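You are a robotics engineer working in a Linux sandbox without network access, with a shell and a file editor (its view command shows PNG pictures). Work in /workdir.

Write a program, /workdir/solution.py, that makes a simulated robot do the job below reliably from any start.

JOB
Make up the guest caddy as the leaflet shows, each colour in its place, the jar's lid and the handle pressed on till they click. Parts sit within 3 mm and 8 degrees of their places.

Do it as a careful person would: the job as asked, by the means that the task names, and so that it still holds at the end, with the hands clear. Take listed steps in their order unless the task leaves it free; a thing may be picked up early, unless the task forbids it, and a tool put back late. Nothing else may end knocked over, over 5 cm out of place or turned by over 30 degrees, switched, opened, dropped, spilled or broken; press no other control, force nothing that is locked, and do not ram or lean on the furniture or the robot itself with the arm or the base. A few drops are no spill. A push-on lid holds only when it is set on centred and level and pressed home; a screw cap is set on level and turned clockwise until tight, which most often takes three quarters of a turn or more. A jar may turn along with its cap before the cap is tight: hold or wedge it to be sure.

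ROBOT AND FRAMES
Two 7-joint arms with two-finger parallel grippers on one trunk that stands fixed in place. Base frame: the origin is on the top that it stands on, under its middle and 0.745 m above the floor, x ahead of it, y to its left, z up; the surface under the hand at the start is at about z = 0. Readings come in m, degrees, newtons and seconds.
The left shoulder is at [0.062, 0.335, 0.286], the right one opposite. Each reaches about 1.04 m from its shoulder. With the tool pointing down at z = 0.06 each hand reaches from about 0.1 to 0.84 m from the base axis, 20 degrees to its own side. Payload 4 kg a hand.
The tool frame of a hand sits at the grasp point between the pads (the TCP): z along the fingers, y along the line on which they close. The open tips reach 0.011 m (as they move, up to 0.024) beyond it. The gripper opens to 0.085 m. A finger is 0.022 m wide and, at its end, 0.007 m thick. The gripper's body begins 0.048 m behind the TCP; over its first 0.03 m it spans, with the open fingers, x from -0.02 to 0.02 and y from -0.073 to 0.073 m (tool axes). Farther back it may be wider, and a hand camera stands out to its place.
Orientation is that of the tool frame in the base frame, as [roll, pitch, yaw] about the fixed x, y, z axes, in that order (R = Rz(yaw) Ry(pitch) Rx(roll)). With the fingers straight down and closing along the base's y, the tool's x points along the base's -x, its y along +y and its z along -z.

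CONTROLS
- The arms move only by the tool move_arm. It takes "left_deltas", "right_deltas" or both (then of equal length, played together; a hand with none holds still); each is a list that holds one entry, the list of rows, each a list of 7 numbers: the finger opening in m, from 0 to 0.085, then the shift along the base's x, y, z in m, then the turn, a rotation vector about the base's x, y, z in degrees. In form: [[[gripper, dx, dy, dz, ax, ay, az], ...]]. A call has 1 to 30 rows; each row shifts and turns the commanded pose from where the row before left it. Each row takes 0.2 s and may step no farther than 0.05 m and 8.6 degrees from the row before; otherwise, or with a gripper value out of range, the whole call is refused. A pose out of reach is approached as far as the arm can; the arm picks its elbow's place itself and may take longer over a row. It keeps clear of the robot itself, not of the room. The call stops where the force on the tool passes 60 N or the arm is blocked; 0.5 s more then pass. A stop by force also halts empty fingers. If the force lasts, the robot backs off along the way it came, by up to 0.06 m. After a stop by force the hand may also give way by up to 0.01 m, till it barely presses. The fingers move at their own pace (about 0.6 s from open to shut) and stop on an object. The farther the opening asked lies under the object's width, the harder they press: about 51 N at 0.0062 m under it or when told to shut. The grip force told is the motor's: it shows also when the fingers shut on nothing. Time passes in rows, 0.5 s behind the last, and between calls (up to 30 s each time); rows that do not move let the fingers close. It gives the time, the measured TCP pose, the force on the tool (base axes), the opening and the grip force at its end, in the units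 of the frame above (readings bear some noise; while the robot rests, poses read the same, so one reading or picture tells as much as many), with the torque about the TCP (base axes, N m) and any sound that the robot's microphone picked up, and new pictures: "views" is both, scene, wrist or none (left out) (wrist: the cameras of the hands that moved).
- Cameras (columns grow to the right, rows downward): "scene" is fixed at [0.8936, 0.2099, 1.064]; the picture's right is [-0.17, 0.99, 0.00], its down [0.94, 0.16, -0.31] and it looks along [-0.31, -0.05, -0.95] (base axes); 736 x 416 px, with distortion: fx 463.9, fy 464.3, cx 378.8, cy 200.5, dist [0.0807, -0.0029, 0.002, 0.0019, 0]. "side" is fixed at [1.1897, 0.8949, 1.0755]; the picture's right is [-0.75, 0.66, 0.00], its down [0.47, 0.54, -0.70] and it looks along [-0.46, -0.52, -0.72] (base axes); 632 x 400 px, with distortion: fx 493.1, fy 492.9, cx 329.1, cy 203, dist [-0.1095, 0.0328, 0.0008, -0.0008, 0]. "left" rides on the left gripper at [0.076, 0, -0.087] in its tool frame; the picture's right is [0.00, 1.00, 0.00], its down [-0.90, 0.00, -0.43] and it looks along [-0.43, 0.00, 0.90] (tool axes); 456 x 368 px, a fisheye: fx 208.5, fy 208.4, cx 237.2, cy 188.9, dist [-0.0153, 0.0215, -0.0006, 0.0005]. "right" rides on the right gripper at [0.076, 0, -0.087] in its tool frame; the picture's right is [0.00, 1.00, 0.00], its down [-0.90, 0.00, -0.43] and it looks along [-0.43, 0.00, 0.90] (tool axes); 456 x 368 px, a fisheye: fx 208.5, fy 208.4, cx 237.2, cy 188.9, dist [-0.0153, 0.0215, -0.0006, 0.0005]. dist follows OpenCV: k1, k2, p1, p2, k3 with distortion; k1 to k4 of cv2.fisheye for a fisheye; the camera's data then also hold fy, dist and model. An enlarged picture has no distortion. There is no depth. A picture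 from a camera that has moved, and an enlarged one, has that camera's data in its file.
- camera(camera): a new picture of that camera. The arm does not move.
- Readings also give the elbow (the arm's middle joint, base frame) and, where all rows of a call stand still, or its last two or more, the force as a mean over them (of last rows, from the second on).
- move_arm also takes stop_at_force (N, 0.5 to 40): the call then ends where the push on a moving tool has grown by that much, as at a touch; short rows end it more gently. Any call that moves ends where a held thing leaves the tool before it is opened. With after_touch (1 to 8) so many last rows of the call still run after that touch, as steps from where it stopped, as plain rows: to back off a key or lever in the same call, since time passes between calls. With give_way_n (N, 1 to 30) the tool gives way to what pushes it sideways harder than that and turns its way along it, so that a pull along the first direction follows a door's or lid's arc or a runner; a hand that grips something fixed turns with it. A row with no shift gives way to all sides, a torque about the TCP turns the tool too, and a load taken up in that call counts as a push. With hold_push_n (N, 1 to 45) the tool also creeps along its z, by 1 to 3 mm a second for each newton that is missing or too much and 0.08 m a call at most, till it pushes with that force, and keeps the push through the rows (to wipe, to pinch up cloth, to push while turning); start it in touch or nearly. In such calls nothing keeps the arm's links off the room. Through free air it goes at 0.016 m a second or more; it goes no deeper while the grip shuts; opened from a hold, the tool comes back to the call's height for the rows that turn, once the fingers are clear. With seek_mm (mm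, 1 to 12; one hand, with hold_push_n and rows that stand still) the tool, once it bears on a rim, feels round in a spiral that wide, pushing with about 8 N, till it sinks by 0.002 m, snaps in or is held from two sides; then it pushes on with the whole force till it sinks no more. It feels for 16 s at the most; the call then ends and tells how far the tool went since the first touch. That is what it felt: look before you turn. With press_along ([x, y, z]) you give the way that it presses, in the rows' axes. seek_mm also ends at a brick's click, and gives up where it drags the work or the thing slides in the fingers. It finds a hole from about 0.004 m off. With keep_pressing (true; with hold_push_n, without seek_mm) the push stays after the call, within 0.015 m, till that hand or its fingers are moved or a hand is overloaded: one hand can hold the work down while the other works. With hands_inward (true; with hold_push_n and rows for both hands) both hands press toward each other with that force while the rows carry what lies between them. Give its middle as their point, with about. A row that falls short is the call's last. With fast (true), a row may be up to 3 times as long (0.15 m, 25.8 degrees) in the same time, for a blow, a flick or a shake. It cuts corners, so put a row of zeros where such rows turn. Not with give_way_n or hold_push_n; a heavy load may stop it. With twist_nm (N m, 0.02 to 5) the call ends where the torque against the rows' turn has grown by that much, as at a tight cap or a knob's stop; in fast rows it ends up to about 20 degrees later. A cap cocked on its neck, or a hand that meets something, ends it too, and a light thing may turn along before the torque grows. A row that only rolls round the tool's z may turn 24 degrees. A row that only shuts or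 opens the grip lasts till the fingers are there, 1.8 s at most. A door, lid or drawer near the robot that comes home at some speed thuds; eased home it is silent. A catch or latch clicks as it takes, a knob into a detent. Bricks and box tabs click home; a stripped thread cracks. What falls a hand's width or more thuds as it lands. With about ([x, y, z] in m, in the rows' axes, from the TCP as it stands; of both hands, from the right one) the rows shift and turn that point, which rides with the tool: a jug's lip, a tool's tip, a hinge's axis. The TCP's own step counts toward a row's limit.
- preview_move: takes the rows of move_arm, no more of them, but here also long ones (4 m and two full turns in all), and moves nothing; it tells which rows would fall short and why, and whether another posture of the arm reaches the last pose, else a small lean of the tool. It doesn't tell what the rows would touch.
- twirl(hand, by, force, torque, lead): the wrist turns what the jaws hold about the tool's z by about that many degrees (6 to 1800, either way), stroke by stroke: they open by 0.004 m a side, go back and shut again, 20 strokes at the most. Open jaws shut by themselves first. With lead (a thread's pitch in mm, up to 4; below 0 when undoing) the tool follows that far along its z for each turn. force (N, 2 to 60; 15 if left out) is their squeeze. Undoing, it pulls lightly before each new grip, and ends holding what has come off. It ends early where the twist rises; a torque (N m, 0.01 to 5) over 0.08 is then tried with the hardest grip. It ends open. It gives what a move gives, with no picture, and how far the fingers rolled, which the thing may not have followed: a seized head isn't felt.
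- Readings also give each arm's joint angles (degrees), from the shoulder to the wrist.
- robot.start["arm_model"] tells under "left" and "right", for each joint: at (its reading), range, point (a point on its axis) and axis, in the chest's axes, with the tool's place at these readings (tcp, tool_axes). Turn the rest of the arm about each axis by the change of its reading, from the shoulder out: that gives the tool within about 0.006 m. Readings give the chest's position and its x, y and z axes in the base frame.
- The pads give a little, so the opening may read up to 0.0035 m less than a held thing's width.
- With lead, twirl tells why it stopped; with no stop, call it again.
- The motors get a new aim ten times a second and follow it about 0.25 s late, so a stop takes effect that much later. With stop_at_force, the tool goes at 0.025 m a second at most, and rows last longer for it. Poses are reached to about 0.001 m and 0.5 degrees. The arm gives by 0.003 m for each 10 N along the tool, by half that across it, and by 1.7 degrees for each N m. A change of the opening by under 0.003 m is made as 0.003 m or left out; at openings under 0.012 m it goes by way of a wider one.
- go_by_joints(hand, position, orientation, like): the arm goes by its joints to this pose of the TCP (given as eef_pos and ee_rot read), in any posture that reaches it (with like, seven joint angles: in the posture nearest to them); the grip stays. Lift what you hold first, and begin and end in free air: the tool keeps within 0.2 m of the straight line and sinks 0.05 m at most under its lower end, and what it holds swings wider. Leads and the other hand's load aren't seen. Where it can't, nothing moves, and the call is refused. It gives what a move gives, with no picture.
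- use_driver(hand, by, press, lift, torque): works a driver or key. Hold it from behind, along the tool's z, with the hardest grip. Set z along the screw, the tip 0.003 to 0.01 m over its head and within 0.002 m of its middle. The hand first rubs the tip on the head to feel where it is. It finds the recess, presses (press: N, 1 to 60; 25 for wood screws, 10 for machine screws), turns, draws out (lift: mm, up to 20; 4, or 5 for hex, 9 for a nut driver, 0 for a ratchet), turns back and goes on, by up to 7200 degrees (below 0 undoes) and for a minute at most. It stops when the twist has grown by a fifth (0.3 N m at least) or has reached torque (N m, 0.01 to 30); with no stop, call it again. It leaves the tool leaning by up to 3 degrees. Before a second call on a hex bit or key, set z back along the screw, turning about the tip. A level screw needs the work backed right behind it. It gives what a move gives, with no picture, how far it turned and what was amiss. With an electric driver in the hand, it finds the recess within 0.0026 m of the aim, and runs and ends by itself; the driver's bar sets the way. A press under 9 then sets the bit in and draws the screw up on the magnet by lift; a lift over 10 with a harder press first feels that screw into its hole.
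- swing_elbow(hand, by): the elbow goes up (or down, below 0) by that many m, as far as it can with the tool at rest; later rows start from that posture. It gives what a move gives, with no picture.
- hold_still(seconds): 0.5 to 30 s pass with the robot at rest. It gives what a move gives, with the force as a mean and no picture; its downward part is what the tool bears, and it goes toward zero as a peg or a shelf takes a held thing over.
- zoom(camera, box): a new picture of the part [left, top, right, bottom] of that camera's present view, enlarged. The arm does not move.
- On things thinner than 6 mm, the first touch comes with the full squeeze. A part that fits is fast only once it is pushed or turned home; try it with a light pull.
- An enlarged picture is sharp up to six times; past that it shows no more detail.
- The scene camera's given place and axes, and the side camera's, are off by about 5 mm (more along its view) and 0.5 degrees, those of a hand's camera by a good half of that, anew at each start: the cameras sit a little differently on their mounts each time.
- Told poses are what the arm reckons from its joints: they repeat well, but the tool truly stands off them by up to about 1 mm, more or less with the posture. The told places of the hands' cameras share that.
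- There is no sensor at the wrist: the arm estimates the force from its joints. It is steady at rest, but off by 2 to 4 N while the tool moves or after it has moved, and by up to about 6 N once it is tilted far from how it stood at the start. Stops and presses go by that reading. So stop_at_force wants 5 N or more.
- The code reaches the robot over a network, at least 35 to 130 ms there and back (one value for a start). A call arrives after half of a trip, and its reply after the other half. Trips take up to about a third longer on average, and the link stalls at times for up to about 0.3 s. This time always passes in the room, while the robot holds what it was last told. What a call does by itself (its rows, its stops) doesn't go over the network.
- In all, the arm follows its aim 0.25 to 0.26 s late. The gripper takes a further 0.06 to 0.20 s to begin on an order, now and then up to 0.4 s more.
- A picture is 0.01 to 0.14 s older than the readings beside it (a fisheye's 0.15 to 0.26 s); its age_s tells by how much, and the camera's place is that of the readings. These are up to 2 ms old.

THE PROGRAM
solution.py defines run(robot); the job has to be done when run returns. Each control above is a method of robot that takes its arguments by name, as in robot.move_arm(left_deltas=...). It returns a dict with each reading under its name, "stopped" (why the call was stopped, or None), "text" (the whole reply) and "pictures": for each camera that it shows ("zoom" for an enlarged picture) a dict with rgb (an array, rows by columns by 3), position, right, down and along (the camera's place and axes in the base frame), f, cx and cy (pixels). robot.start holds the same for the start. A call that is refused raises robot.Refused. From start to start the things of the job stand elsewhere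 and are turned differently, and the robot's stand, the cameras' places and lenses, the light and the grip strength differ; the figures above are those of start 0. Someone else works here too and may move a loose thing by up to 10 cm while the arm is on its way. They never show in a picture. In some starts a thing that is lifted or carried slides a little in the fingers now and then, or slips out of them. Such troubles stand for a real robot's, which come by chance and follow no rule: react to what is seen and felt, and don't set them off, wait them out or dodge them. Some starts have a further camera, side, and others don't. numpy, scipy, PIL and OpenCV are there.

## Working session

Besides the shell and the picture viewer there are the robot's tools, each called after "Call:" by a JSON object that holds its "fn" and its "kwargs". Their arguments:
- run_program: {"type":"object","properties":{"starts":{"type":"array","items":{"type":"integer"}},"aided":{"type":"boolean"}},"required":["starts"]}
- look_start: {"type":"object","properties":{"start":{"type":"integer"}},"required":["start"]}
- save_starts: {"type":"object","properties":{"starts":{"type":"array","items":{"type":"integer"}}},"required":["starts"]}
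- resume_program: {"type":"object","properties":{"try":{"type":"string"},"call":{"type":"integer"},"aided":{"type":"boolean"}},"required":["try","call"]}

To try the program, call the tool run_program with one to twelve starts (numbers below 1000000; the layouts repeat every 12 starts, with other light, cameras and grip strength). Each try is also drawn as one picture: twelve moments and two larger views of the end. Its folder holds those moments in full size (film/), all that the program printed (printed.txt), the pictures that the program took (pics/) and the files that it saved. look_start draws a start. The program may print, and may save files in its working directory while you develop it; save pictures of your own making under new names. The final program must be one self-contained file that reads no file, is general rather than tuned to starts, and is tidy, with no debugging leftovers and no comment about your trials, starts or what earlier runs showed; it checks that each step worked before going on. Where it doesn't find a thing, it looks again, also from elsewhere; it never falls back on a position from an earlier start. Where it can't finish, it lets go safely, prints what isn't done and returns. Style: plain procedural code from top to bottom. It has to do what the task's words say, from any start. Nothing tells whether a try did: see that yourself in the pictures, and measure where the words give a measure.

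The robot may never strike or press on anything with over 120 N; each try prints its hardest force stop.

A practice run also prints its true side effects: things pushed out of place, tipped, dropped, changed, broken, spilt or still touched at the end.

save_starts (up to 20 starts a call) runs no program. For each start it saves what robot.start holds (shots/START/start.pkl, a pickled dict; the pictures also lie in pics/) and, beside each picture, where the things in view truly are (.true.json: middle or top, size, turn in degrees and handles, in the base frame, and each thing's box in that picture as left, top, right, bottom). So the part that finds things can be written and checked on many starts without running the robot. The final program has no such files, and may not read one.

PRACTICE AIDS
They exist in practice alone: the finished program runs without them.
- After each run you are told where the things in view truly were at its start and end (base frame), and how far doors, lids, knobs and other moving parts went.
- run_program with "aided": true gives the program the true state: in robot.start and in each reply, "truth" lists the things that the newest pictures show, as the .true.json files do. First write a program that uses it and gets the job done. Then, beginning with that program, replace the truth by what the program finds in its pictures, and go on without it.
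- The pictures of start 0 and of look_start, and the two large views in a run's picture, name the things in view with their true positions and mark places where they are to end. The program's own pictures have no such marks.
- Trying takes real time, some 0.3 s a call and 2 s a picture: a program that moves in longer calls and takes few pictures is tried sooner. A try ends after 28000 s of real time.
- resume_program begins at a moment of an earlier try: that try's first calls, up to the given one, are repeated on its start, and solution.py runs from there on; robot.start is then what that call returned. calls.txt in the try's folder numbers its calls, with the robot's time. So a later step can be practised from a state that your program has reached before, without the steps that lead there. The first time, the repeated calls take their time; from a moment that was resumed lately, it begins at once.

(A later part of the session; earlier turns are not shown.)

```bash
cd /workdir; ls; wc -l src/*; ls dev; ls runs | tail -20
```

```text
dev
pics
runs
shots
solution.py
src
start0
   298 src/10_shapes.py
   194 src/20_vision.py
   422 src/25_find.py
   333 src/30_motion.py
   429 src/40_plan.py
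   187 src/45_look.py
   374 src/50_job.py
  2237 total
C.pkl
__pycache__
a.png
a0.png
a1.png
a11.png
a2.png
a3.png
a4.png
a5.png
a6.png
a7.png
a8.png
a9.png
b.png
ba.pkl
ba.py
base.py
build.py
c.png
col.pkl
colconf.py
colrows.pkl
colstat.py
d.png
dbg.py
e.png
e1.py
ed.py
f.png
final.py
fits.py
geo.py
ld.py
m1.py
m2.py
m3.py
m4.py
mk.sh
mont.py
names.py
o1.txt
o2.txt
p1.txt
p2.txt
parts0.pkl
parts1.pkl
parts11.pkl
parts2.pkl
parts3.pkl
parts4.pkl
parts5.pkl
parts6.pkl
parts7.pkl
parts8.pkl
parts9.pkl
poses0.pkl
poses1.pkl
poses11.pkl
poses2.pkl
poses3.pkl
poses4.pkl
poses5.pkl
poses6.pkl
poses7.pkl
poses8.pkl
poses9.pkl
res.sh
rf.py
slips.py
sm.py
sol.py
src_bak1
src_bak2
src_bak3
src_bak4
src_bak5
src_bak6
src_bak7
st.py
sv.py
t1.py
t10.py
t11.py
t12.py
t13.py
t14.py
t15.py
t16.py
t17.py
t18.py
t19.py
t2.py
t20.py
t21.py
t22.py
t23.py
t24.py
t25.py
t3.py
t4.py
t5.py
t6.py
t7.py
t8.py
t9.py
t_col.py
t_dish.py
t_fit.py
t_jar.py
t_leaf.py
t_plan.py
t_spot.py
t_survey.py
t_tray.py
tri.py
truth.py
w_drop.py
w_fine.py
w_log.py
w_soap.py
w_stress.py
w_survey.py
x1.pkl
031_start17
031_start5
031_start9
032_start32
033_start35
033_start36
034_start1018
034_start1019
034_start1020
034_start1021
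034_start1022
034_start1023
034_start1024
034_start1025
035_start1026
035_start1027
035_start1028
035_start1029
035_start1030
035_start1031
```

```bash
cd /workdir; cat src/50_job.py
```

```text
# ---------------------------------------------------------------- taking and putting

# How far the jaws are told to close under a part's width (mm); cartons and soap bear less.
SQUEEZE = {"carton": 1.45, "soap": 2, "bottle": 3.5}
# How far above its place a part's underside is when it is just clear of what takes it (mm).
ENTRY = {"long divider": 26, "short divider": 34, "bottle block": 34, "brush block": 34, "dish": 34, "bottle": 44,
         "brush": 44, "jar": 44, "lid": 8, "soap": 6, "carton": 70, "handle": 28}
# How far under its place a part is told to go, where that differs from a light touch (mm).
BEYOND = {"handle": 8, "carton": -0.6}
CLICKS = ("lid", "handle")
TRIES = 24


def overhang(part, tool, opening):
    """How far the part reaches up between the fingers, from their tips."""
    return tip_of(opening) - carry(inverse(tool) @ part.pose, frame_points(SHAPES[part.kind]))[:, 2].min()


def feels(hand, part):
    return width_of(hand) > 2.5 * MM and state.now[hand + "_finger_force"] > (0.8 if part.kind == "carton" else 3)


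def close_on(hand, part, width):
    """Shuts the jaws on the part, and farther if it is not felt. A carton is only just squeezed. Returns whether it is felt."""
    for more in np.arange(0, 3.1, 0.5) if part.kind == "carton" else np.arange(0, width / MM, 6):
        if more and part.kind == "carton":
            set_opening(hand, width + 4 * MM)
        set_opening(hand, width - (SQUEEZE.get(part.kind, 7) + more) * MM)
        note('grip', width_of(hand) / MM, state.now[hand + '_finger_force'])
        if feels(hand, part):
            return True
    return False


def grip(plan):
    """Measures the part from close by and shuts the jaws on it. Returns whether the hand has it."""
    hand, part = plan.hand, plan.part
    use(hand)
    planned = part.pose @ plan.grasp
    over = overhang(part, planned, plan.width)
    state.opening[hand] = plan.opening
    travel(hand, backed(planned, over + 0.035))
    pause(hand)
    moved = not part.hand and notice_moves(part)
    wide = (8, 8, 5, 12, 12, 20) if part.hand else (25, 25, 4, 3, 3, 20)
    if not look_closely(part, (6, 6, 3, 1.5, 1.5, 25 if part.kind == "brush" else 4), wide):
        return False
    if part.stand is not None and np.linalg.norm((part.pose - part.stand)[:3, 3]) < 0.006 and tilt_of(part.pose) < 3:
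        part.stand = frame(*part.pose[:2, 3], MAT_Z, yaw_of(part.pose))
    grasp = part.pose @ plan.grasp
    if moved or np.abs(step_between(planned, grasp) / (4 * MM, 4 * MM, 4 * MM, 4, 4, 4)).max() > 1:
        return False
    follow(hand, [backed(grasp, over + 0.008)])
    if not settle(hand, backed(grasp, over + 0.008), 0.4):
        part.failed.append((hand, grasp))
        return False
    creep(hand, grasp[:3, 3] - tool_pose(hand)[:3, 3], 7)
    miss = step_between(np.eye(4), inverse(grasp) @ tool_pose(hand))
    felt = miss[2] > -2.5 * MM and close_on(hand, part, plan.width)
    if not felt or plan.purpose != "salvage" and not -4.5 * MM < width_of(hand) - plan.width < 1.5 * MM:
        part.failed.append((hand, grasp))
        set_opening(hand, plan.opening)
        draw(hand, -(over + 0.02) * grasp[:3, 2])
        part.sure = False
        return False
    part.hand, part.width = hand, width_of(hand) if plan.purpose == "salvage" else plan.width
    part.in_hand = inverse(plan.grasp @ stepped(np.eye(4), miss * (1, 0, 1, 0, 1, 0)))
    part.pose = tool_pose(hand) @ part.in_hand
    return True


def still_held(part):
    """Whether the hand still has the part; if not, it is taken to lie somewhere under the hand."""
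    if part.hand and not feels(part.hand, part):
        part.pose, part.hand, part.sure = tool_pose(part.hand) @ part.in_hand, None, False
        note('LOST', part.name, step_between(np.eye(4), inverse(state.tray) @ part.pose) / (MM, MM, MM, 1, 1, 1))
    return part.hand is not None


def let_go(part, slide=0.0):
    """Opens the jaws, draws the hand off the part and measures where that has come to stand."""
    hand, tool = part.hand, tool_pose(part.hand)
    part.pose, part.hand = raised(tool @ part.in_hand, -slide), None
    set_opening(hand, release_opening(part.width))
    draw(hand, -(overhang(part, tool, part.width) + slide + 0.03) * tool[:3, 2])
    pause(hand)
    look_after(part, (1.2, 1.2, 1.2, 1, 1, 1), (4, 4, 8, 3, 3, 4))


def put(plan):
    """Brings the held part over the plan's goal, lines it up by sight and lowers it. It stays in the hand if that fails."""
    hand, part, goal, final = plan.hand, plan.part, plan.goal, plan.purpose == "place"
    turn = inverse(goal_of(part)) @ goal
    entry = ENTRY[part.kind] * MM if final else 0.03 if part.stand is not None else 0.008
    travel(hand, raised(goal @ inverse(part.in_hand), entry + 0.022))
    for attempt in range(3):
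        pause(hand)
        if not still_held(part) or measure_in_hand(part) > 14:
            return
        if final:
            measure_hosts(part)
            goal = (np.eye(4) if attempt else centring(part)) @ goal_of(part) @ turn
        tool = goal @ inverse(part.in_hand)
        slide = plan.slide and max(0, (goal @ plan.grasp - tool)[2, 3] + plan.slide)
        beyond = BEYOND.get(part.kind, max(0, 1.8 - slide / MM)) * MM - slide
        if not settle(hand, raised(tool, entry + 0.008), 0.25 if entry > 0.01 or final else 0.8):
            part.failed.append((hand, tool))
            return
        creep(hand, -UP * (tool_pose(hand)[2, 3] - tool[2, 3] + beyond), 7 if final else 5)
        short = tool_pose(hand)[2, 3] - tool[2, 3] - slide
        if final and "divider" in part.kind and 0.8 * MM < short < 16.3 * MM:
            note('put', part.name, 'short', short / MM)
            creep(hand, -UP * (short + 5 * MM), 16)
            short = np.clip(tool_pose(hand)[2, 3] - tool[2, 3], -MM, 0)
        note('put', part.name, 'short', short / MM, 'slide', slide / MM, 'off', step_between(tool, tool_pose(hand)) / (MM, MM, MM, 1, 1, 1), state.now[hand + '_force'])
        if not still_held(part):
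            return
        if -6 * MM < short < (9 if part.kind in CLICKS or attempt or not final else 5) * MM:
            return let_go(part, slide)
        draw(hand, UP * (entry + 0.015 - slide - short))


def put_aside(part):
    """Gets the held part out of the hand: upright on a rest if it can, else as it hangs, down onto free mat."""
    hand = part.hand
    for _ in range(2):
        way = SimpleNamespace(part=part, pose=tool_pose(hand) @ part.in_hand, hand=hand, grasp=inverse(part.in_hand),
                              width=part.width, rank=0, taking=10)
        plan = first_plan(rest_plan([way], rest) for rest in rests(part))
        if plan:
            put(plan)
        if not part.hand:
            return
    tools = [pointing_down(*spot_[:2, 3], 0.16, bearing(hand, spot_[:3, 3]) - 180) for spot_ in free_spots(part)]
    tools = [tool for tool in tools if reaches(hand, tool)]
    if tools:
        travel(hand, tools[0])
    creep(hand, -UP * min(0.3, tool_pose(hand)[2, 3] - MAT_Z - tip_of(part.width) - 2 * MM), 5)
    let_go(part)


def hand_over(part, inward):
    """Holds the part out upright for the other hand, which takes it from above. Returns that hand's plan, or None."""
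    giver, taker = part.hand, other_hand(part.hand)
    pause(giver)
    measure_in_hand(part)
    way = offering_way(giver, part, inverse(part.in_hand), inward)
    if not way:
        return None
    travel(giver, way[0])
    follow(giver, way[1:])
    pause(giver)
    if still_held(part):
        measure_in_hand(part)
        part.pose = tool_pose(giver) @ part.in_hand
    for _ in range(4):
        if not still_held(part):
            break
        use(taker)
        plan = taking_over_plan(part)
        note('plan over', plan and (plan.purpose, plan.merit, plan.grasp[:3, 3]))
        if plan and grip(plan):
            set_opening(giver, width_of(giver) + 0.02)
            draw(giver, -0.05 * way[-1][:3, 2])
            backs = np.linspace((0, 0.1, 0), (0, 0.2, 0.06), len(way)) * (1, np.sign(SHOULDER[giver][1]), 1)
            follow(giver, [frame(*back) @ pose for back, pose in zip(backs, way[::-1])])
            state.working = giver
            use(taker)
            return plan
        part.in_hand = inverse(tool_pose(giver)) @ part.pose
    if state.working == taker:
        travel(taker, parking_pose(taker))
    state.working = giver
    follow(giver, way[::-1])
    return None


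def carry_out(plan):
    """Takes the plan's part and puts it where the plan says. The hand is empty afterward."""
    part = plan.part
    if not grip(plan):
        return
    state.clicks = 0
    part.visited.append(part.pose)
    draw(plan.hand, 0.04 * UP)
    if still_held(part) and plan.purpose == "offer":
        plan = hand_over(part, plan.inward)
    if still_held(part) and plan:
        put(plan)
    if still_held(part):
        put_aside(part)


def press_home(part):
    """Presses on the part's middle with shut fingers, harder and harder, till it clicks or bottoms out.

    The arm yields outward as it pushes, so each step takes that back, and it leaves the way it came.
    Returns how far above its place the part was felt to stand at the end.
    """
    hand = state.working
    height = sum(bounds(SHAPES[part.kind]))[2]
    top = carry(part.pose, (0, 0, height))
    tool = pointing_down(*top[:2], top[2] + tip_of(0), yaw_of(tool_pose(hand)))
    state.opening[hand] = 0
    follow(hand, [raised(tool, 0.03)])
    pause(hand)
    settle(hand, raised(tool, 0.008), 0.5)
    idle = np.array(state.now[hand + "_force"])
    creep(hand, -0.012 * UP, 5)
    outward = np.array([np.cos(bearing(hand, top) * DEG), np.sin(bearing(hand, top) * DEG)])
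    steps = []
    while len(steps) < 22:
        force = state.now[hand + "_force"] - idle
        note('press', force, step_between(tool, tool_pose(hand)) / (MM, MM, MM, 1, 1, 1), state.clicks)
        if force[2] > (30 if part.kind not in CLICKS else 8 if state.clicks else 52):
            break
        back = top[:2] - tool_pose(hand)[:2, 3] + 0.15 * MM * force[:2] - 0.8 * MM * outward
        steps.append(np.r_[np.clip(back, -2.5 * MM, 2.5 * MM), -2.2 * MM, 0, 0, 0])
        if send(hand, [steps[-1], np.zeros(6)]):
            break
    proud = carry(tool_pose(hand), (0, 0, tip_of(0)))[2] - height - goal_of(part)[2, 3]
    note('felt proud', proud / MM)
    send(hand, [-step for step in steps[::-1]] + [np.r_[0.005 * UP, 0, 0, 0]] * 5)
    set_opening(hand, OPEN)
    look_after(part, (3, 3, 4, 2, 2, 1), (3, 3, 16, 4, 4, 1))
    return proud


def seat(part, attempt):
    """Presses home a part that sits at its place and needs it. Returns whether the part is now as it should be."""
    if part.kind in CLICKS:
        if in_place(part, 8):
            press_home(part)
            return state.clicks > 0
        return False
    if "divider" in part.kind:
        return in_place(part, 2) or in_place(part, 16) and press_home(part) < 1.5 * MM and in_place(part, 8)
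    if part.kind == "soap":
        return in_place(part, 5, 3.5) and off_centre(part) < 1.4 + 0.2 * attempt and in_place(part, 5, 3)
    return in_place(part, 5)


def do_step(part):
    """Puts one part in its place; where it takes that, by way of a rest or after clearing a neighbour."""
    for attempt in range(TRIES):
        for other in state.parts:
            if not other.sure or other is part and part.pose is None:
                find_again(other)
        if part.pose is None:
            raise Stuck(f"the {part.name} was not found")
        if not seat(part, attempt):
            plan = next_plan(part)
            if not plan and part.failed:
                part.failed, part.sure = [], False
                continue
            if not plan:
                raise Stuck(f"there is no way to take the {part.name}")
            note('plan', plan.part.name, plan.purpose, plan.hand, plan.width, plan.opening, plan.merit)
            carry_out(plan)
            continue
        goal = goal_of(part)
        askew = 0 if part.kind in ROUND else (yaw_of(part.pose) - yaw_of(goal) + 90) % 180 - 90
        note('PLACE', part.name, True, step_between(goal, part.pose)[:3] / MM, 'in tray', (inverse(state.tray) @ part.pose)[:3, 3] / MM)
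        part.pose = frame(*part.pose[:2, 3], goal[2, 3], yaw_of(goal) + askew)
        part.done = part.sure = True
        return
    raise Stuck(f"the {part.name} does not go into its place")


# ---------------------------------------------------------------- the job

def list_parts():
    """The parts in the leaflet's order, each with its place in the tray or in the part that takes it."""
    parts = {}
    for name, kind, colour, host, x, y, z, yaw in (
            ("long divider", "long divider", "pine", None, 0, 0, FLOOR, 0),
            ("left short divider", "short divider", "pine", None, 0, -33, FLOOR, 90),
            ("right short divider", "short divider", "pine", None, 0, 33, FLOOR, 90),
            ("left bottle block", "bottle block", "brown", None, -33.5, -78.5, FLOOR, 0),
            ("right bottle block", "bottle block", "brown", None, -33.5, 78.5, FLOOR, 0),
            ("toothbrush block", "brush block", "slate", None, -33.5, 0, FLOOR, 0),
            ("soap dish", "dish", "white", None, 33.5, -78.5, FLOOR, 0),
            ("green bottle", "bottle", "green", "left bottle block", 0, -20.55, 0, 0),
            ("yellow bottle", "bottle", "yellow", "left bottle block", 0, 20.55, 0, 0),
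            ("blue bottle", "bottle", "blue", "right bottle block", 0, -20.55, 0, 0),
            ("pink bottle", "bottle", "pink", "right bottle block", 0, 20.55, 0, 0),
            ("teal toothbrush", "brush", "teal", "toothbrush block", 0, -15, 0, 0),
            ("red toothbrush", "brush", "red", "toothbrush block", 0, 15, 0, 0),
            ("jar", "jar", "mint", None, 33.5, 0, FLOOR, 0),
            ("soap", "soap", "lavender", "soap dish", 0, 0, 38, 0),
            ("jar's lid", "lid", "bamboo", "jar", 0, 0, 52.3, 0),
            ("orange carton", "carton", "orange", None, 33.5, 57.8, FLOOR, 0),
            ("white carton", "carton", "white", None, 33.5, 99.2, FLOOR, 0),
            ("handle", "handle", "bamboo", None, 0, 0, 8, 0)):
        parts[name] = SimpleNamespace(name=name, kind=kind, colour=colour, host=parts.get(host), pose=None, stand=None,
                                      hand=None, sure=True, done=False, failed=[], visited=[],
                                      place=frame(x * MM, y * MM, z * MM, yaw))
    return list(parts.values())


def begin(robot):
    state.robot, state.now, state.working, state.clicks = robot, dict(robot.start), None, 0
    state.opening = {hand: OPEN for hand in HANDS}
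    state.mount = {camera: np.eye(4) for camera in robot.start["pictures"]}
    state.seat = {hand: inverse(tool_pose(hand)) @ told_pose(robot.start["pictures"][hand]) for hand in HANDS}
    state.mat_tints, state.least_height, state.drag = {}, 0.16, np.eye(4)
    state.parts = list_parts()


def survey():
    """Parks the hands, finds the tray, trues the cameras on it and finds the parts."""
    for hand in HANDS:
        unwind(hand)
    state.tray = spot_tray(look("scene"))[0]
    seen = see_tray("scene")[0]
    state.tray = frame(*seen[:2, 3], MAT_Z, yaw_of(seen))
    for hand in HANDS[::-1]:
        use(hand)
        if not any(true_hand_camera(hand) for _ in range(3)):
            raise Stuck("the tray was not found")
    use(None)
    if not any(true_fixed_camera("scene") for _ in range(3)):
        raise Stuck("the scene camera does not show the tray")
    views = far_views(*TABLE)
    for part in state.parts[-1:] + state.parts[:-1]:
        mark, pose = search(part, views, *TABLE)
        part.pose = pose if mark > SEEN else None
        note('found', part.name, mark, part.pose is not None and (inverse(state.tray) @ part.pose)[:3, 3] / MM)
    for part in state.parts:
        if part.pose is None:
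            find_again(part)
    for kind in ("short divider", "bottle block"):
        first, second = [part for part in state.parts if part.kind == kind]
        if first.pose is not None and second.pose is not None and (inverse(state.tray) @ (first.pose - second.pose))[1, 3] > 0:
            first.pose, second.pose = second.pose, first.pose
    for part in state.parts:
        if part.kind in STANDS and part.pose is not None and tilt_of(part.pose) < 10:
            part.stand = frame(*part.pose[:2, 3], MAT_Z, yaw_of(part.pose))
    state.least_height = MAT_Z + 0.02


def look_over():
    """Looks again at the parts that a knock could have shifted in their places, and marks those to be done again."""
    for part in state.parts:
        if part.done and part.kind in ("brush", "soap", "carton"):
            if not look_closely(part, (2, 2, 2, 2, 2, 3), (6, 6, 6, 8, 8, 20)):
                find_again(part)
            part.done = in_place(part, 5, 3.2)
            note('over', part.name, part.done)


def run(robot):
    begin(robot)
    try:
        survey()
        for part in state.parts[:-1]:
            do_step(part)
        use(placing_hand(state.parts[-1]))
        view_from_above(state.tray[:3, 3], 0.15, -180, 0.03)
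        look_over()
        for part in state.parts:
            if not part.done:
                do_step(part)
    except (Stuck, robot.Refused) as trouble:
        print("Stopped:", trouble)
        print("Not done:", ", ".join(part.name for part in state.parts if not part.done))
    for part in filter(None, map(load_of, HANDS)):
        with suppress(Stuck, robot.Refused):
            use(part.hand)
            put_aside(part)
    with suppress(Stuck, robot.Refused):
        use(None)
```

```bash
cd /workdir; cat src/45_look.py; cat dev/t25.py
```

```text
# ---------------------------------------------------------------- keeping track of the parts

def look_closely(part, *doubts):
    """Measures a part with the working hand's camera. Returns whether it is about where it was thought."""
    mark, pose = examine(part, part.pose, state.working, *doubts)
    part.pose, part.sure = (pose, True) if mark > SEEN else (part.pose, False)
    return part.sure


def view_from_above(point, radius, turn, ahead):
    """Takes the working hand over a point and gives its camera's view of what lies round it."""
    hand = state.working
    state.opening[hand] = OPEN
    travel(hand, viewing_pose(hand, point, 0.12 + 0.7 * radius, turn, ahead))
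    pause(hand)
    return look_at(hand, np.r_[point[:2], 0.04] + CORNERS * (radius, radius, 0.02))


def look_after(part, *doubts):
    """Measures a part that the hand has just left. It looks across a divider, whose height and slope don't show edge on."""
    hand, point = state.working, middle_of(part)
    if "divider" not in part.kind or tilt_of(part.pose) > 30:
        return look_closely(part, *doubts)
    turns = (yaw_of(part.pose) - bearing(hand, point) + 90) % 180 - np.array([450, 270, 90])
    turn = min(turns[(turns > -325) & (turns < -35)], key=lambda turn: abs(turn - wrist_turn(hand, tool_pose(hand))))
    travel(hand, viewing_pose(hand, point, 0.11, turn, 0))
    pause(hand)
    view = look_at(hand, box_round(SHAPES[part.kind], part.pose, 0.016))
    sunk = raised(part.pose, ground_under(point) - lowest(SHAPES[part.kind], part.pose))
    mark, pose = best_of(judge(part, pose, [view], doubt) for pose in (part.pose, sunk, raised(sunk, 0.016))
                         for doubt in ((1.5, 1.5, 2, 1, 1, 1), (4, 4, 12, 7, 7, 2)))
    part.pose, part.sure = (pose, True) if mark > SEEN else (part.pose, False)
    return part.sure


def nearer_hand(point):
    return min(HANDS, key=lambda hand: np.linalg.norm(point - SHOULDER[hand]) - 0.15 * (hand == state.working))


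def look_round(part, point):
    """Searches for the part near a point: from above, and unless it plainly stands there, from three sides.

    Returns a mark and the likeliest pose.
    """
    use(nearer_hand(point))
    hand, middle = state.working, carry(inverse(state.tray), point)[:2]
    turn = np.clip(wrist_turn(hand, tool_pose(hand)), -320, -40)
    view = view_from_above(point, 0.13, turn, 0.045)
    guesses = [pose for pose in (part.stand, goal_of(part)) if pose is not None]
    best = best_of(examine(part, pose, hand, (4, 4, 4, 3, 3, 20 if part.kind == "brush" else 4))
                   for pose in guesses if np.linalg.norm(pose[:2, 3] - point[:2]) < 0.05)
    if best[0] < SURE:
        best = best_of([best, search(part, [view], middle - 0.13, middle + 0.13)])
    if best[0] > SURE and tilt_of(best[1]) < 10:
        return best
    shape, findings = SHAPES[part.kind], []
    centre = frame(*bounds(shape)[0])
    point = point if best[0] < SEEN or np.linalg.norm((best[1] @ centre)[:2, 3] - point[:2]) < 0.04 else ((best[1] @ centre)[:3, 3] + point) / 2
    turns = sorted((-60, -180, -300), reverse=turn > -180)
    views = [view_from_above(point, 0.06 + bounds(shape)[1].max(), turn, -0.015) for turn in turns]
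    dump('round', part, views, point, best)
    for rough in mould(part, views, point) + ([best[1]] if best[0] > 0.4 else []):
        mark, pose = judge(part, rough, views, (7, 7, 9, 12, 12, 12))
        flips = [pose @ centre @ turned(axis, 180) @ inverse(centre) for axis in range(3) if mark > 0.45]
        findings += [judge(part, flip, views, (3, 3, 3, 4, 4, 4)) for flip in [pose] + flips]
    return best_of((mark + rightness(part, pose, views), pose) for mark, pose in findings)


def find_again(part):
    """Looks for a part that is not where it was: nearby first, then all over, from one camera after another."""
    mark, pose = (0.0, None) if part.pose is None else look_round(part, middle_of(part))
    if mark < 0.7:
        use(None)
        far_mark, far_pose = search(part, far_views(*TABLE), *TABLE)
        if far_mark > SURE and tilt_of(far_pose) < 10:
            mark, pose = far_mark, far_pose
        elif far_mark > 0.45:
            mark, pose = best_of([(mark, pose), look_round(part, carry(far_pose, bounds(SHAPES[part.kind])[0]))])
    for x, y in ((x, y) for y in (0.36, 0.18, 0, -0.18, -0.36) for x in (-0.09, 0.08)):
        if mark < SEEN:
            mark, pose = look_round(part, carry(state.tray, (x, y, 0)))
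    part.pose, part.sure = pose if mark > SEEN else None, True
    if mark > SEEN and "divider" in part.kind and tilt_of(pose) < 30:
        use(nearer_hand(middle_of(part)))
        look_after(part)
    note('find_again', part.name, mark, part.pose is not None and step_between(np.eye(4), inverse(state.tray) @ part.pose) / (MM, MM, MM, 1, 1, 1))


def notice_moves(without):
    """Follows up the loose parts that someone has moved. Returns whether there were any."""
    hand, moved = state.working, False
    cameras = [far_views(*TABLE), [look(hand)]]
    for part in state.parts:
        if part is without or part.done or part.pose is None or part.stand is not None:
            continue
        corners = box_round(SHAPES[part.kind], part.pose, -0.004)
        seeing = [views for views in cameras if np.any([in_sight(view, corners) for view in views], 0).mean() > 0.7]
        if not seeing or any(judge(part, part.pose, views, (4, 4, 2, 0, 0, 3))[0] > 0.7 for views in seeing):
            continue
        middle = carry(inverse(state.tray), middle_of(part))[:2]
        mark, pose = best_of(search(part, views, middle - 0.12, middle + 0.12, [np.eye(4)]) for views in cameras)
        note('  doubted', part.name, mark, pose is not None and step_between(part.pose, pose) / (MM, MM, MM, 1, 1, 1))
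        if mark > 0.72 and np.abs(box_round(SHAPES[part.kind], pose, 0).mean(0) - corners.mean(0)).max() > 0.005:
            part.pose, moved = pose, True
    return moved


def measure_in_hand(part):
    """Measures how the part sits between the pads, where it may have slid, rolled or swung. Returns by how many degrees."""
    hand, shape = part.hand, SHAPES[part.kind]
    tool = tool_pose(hand)
    pivot, cover, before = tool @ frame(z=tip_of(part.width) - 0.009), models_near(tool, part), tool @ part.in_hand
    view, roll, rolls = look_at(hand, box_round(shape, before, 0.012)), 1.8, (0,)
    if part.kind == "handle":
        pivot[:3, 3], roll, rolls = carry(before, (0, 0, BAR * MM)), 7, (0, -15, 15)
    pose, support = fit(shape, before, [view], (3, 2, 3, roll, 3, 1.5), pivot, cover)
    for turn in rolls:
        if support < (0.8 if turn else 0.88):
            slid = fit(shape, pivot @ turned(0, turn) @ inverse(pivot) @ before, [view], (3, 2, 20, roll, 6, 1.5), pivot, cover)
            pose, support = slid if slid[1] > support + 0.08 else (pose, support)
    if support < 0.7:
        view = look_at(hand, pivot[:3, 3] + CORNERS * bounds(shape)[1].max() * 1.3)
        for turn in (0, -22, 22, -45, 45, -68, 68, -90, 90):
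            swung, mark = fit(shape, pivot @ turned(1, turn) @ inverse(pivot) @ before, [view], (8, 2, 20, roll, 14, 2), pivot, cover)
            mark *= min(1, showing(shape, swung, view, cover) / showing(shape, before, view, cover)) ** 0.3
            pose, support = (swung, mark) if mark > max(support + 0.08, 0.74) else (pose, support)
    if support > SEEN:
        part.in_hand = inverse(tool) @ pose
    return np.linalg.norm(turn_between(before, tool @ part.in_hand))


def shift_mat(move):
    """Takes it that the mat has been dragged, and with it the tray and all that stands on either."""
    state.tray, state.drag = move @ state.tray, move @ state.drag
    for part in state.parts:
        part.pose = part.pose if part.pose is None or part.hand else move @ part.pose
        part.stand = part.stand if part.stand is None else move @ part.stand


def measure_hosts(part):
    """Measures the tray, and the part that takes this one, with the working hand's camera."""
    hand, host, shape = state.working, part.host, SHAPES["tray"]
    load = [(SHAPES[part.kind], tool_pose(hand) @ part.in_hand)] if part.hand else []
    view = look_at(hand, box_round(shape, state.tray, 0.004))
    pose, support = fit(shape, state.tray, [view], (3.5, 3.5, 1.5, 0.3, 0.3, 0.7), cover=standing_models()[1:] + load)
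    if support > SEEN:
        state.tray = pose
    else:
        pose, support, _ = see_tray(hand, load)
        note('mat?', support, step_between(state.tray, pose) / (MM, MM, MM, 1, 1, 1))
        if support > 0.45:
            shift_mat(frame(*pose[:2, 3], MAT_Z, yaw_of(pose)) @ inverse(state.tray))
    if host:
        shape, cover = SHAPES[host.kind], standing_models(host) + load
        view = look_at(hand, box_round(shape, host.pose, 0.004))
        fits = [fit(shape, guess, [view], (3.5, 3.5, 1.5, 0.3, 0.3, 1.5), cover=cover) for guess in (host.pose, goal_of(host))]
        pose, support = max(fits, key=lambda found: found[1])
        host.pose = pose if support > SEEN else host.pose


def centring(part):
    """A small shift of the aim, by which a part that goes into a loose block nudges that toward its cell's middle."""
    if not part.host or part.kind == "lid":
        return np.eye(4)
    return frame(*np.clip((goal_of(part.host) - part.host.pose)[:2, 3], -0.8 * MM, 0.8 * MM))


def in_place(part, proud, aside=2.6):
    """Whether the part was seen at its place, standing at most so many mm too high and to the side."""
    if part.pose is None or part.hand or not part.sure:
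        return False
    middle = frame(*bounds(SHAPES[part.kind])[0])
    misses = [step_between(goal_of(part) @ turn @ middle, part.pose @ middle) for turn in symmetries(part.kind)]
    return any(np.abs(miss[:2]).max() < aside * MM and -3 * MM < miss[2] < proud * MM
               and np.linalg.norm(miss[3:]) < (9 if part.kind in ROUND else 6) for miss in misses)


def off_centre(part):
    """How many mm a part that has play in what takes it lies from its aim, measured from straight above."""
    hand, point = state.working, middle_of(part)
    travel(hand, viewing_pose(hand, point, 0.15, np.clip(wrist_turn(hand, tool_pose(hand)), -320, -40), 0.065))
    pause(hand)
    look_closely(part, (4, 4, 1, 1, 1, 3))
    measure_hosts(part)
    return np.linalg.norm((part.pose - centring(part) @ goal_of(part))[:2, 3]) / MM
from rf import *
import re
for run,ids in (('035_start1030',(151,153,155,158,161,164)),):
    for i in ids:
        F=loadfit(run,i); sh=SHAPES['brush']
        for d in ([F.doubt,(3,2,20,1.8,6,1.5),(5,2,20,1.8,14,1.5)] if F.axes is not None else [F.doubt,(8,8,5,12,12,20)]):
            T,s=fit(sh,F.pose,[F.view],d,F.axes,F.cover); print(i,np.array(d),round(s,2),rel(F,T))
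old=[];new=[]
for d in sorted(glob.glob('/workdir/runs/028_*')):
    for l in open(d+'/log.txt'):
        m=re.search(r'fit (\d+) (grip|measure_in_hand|look_after) brush ([\d.]+)',l)
        if m:
            F=loadfit(d.split('/')[-1],int(m[1])); T,s=fit(SHAPES['brush'],F.pose,[F.view],F.doubt,F.axes,F.cover)
            new.append((m[2],s-float(m[3]),np.abs(carry(T,[(0,0,0),(0,0,.12)])-carry(F.T,[(0,0,0),(0,0,.12)])).max(1)/MM))
for w in ('grip','measure_in_hand','look_after'): print(w,np.mean([n[1] for n in new if n[0]==w]),np.max([n[2] for n in new if n[0]==w],0),np.mean([n[2] for n in new if n[0]==w],0))
```

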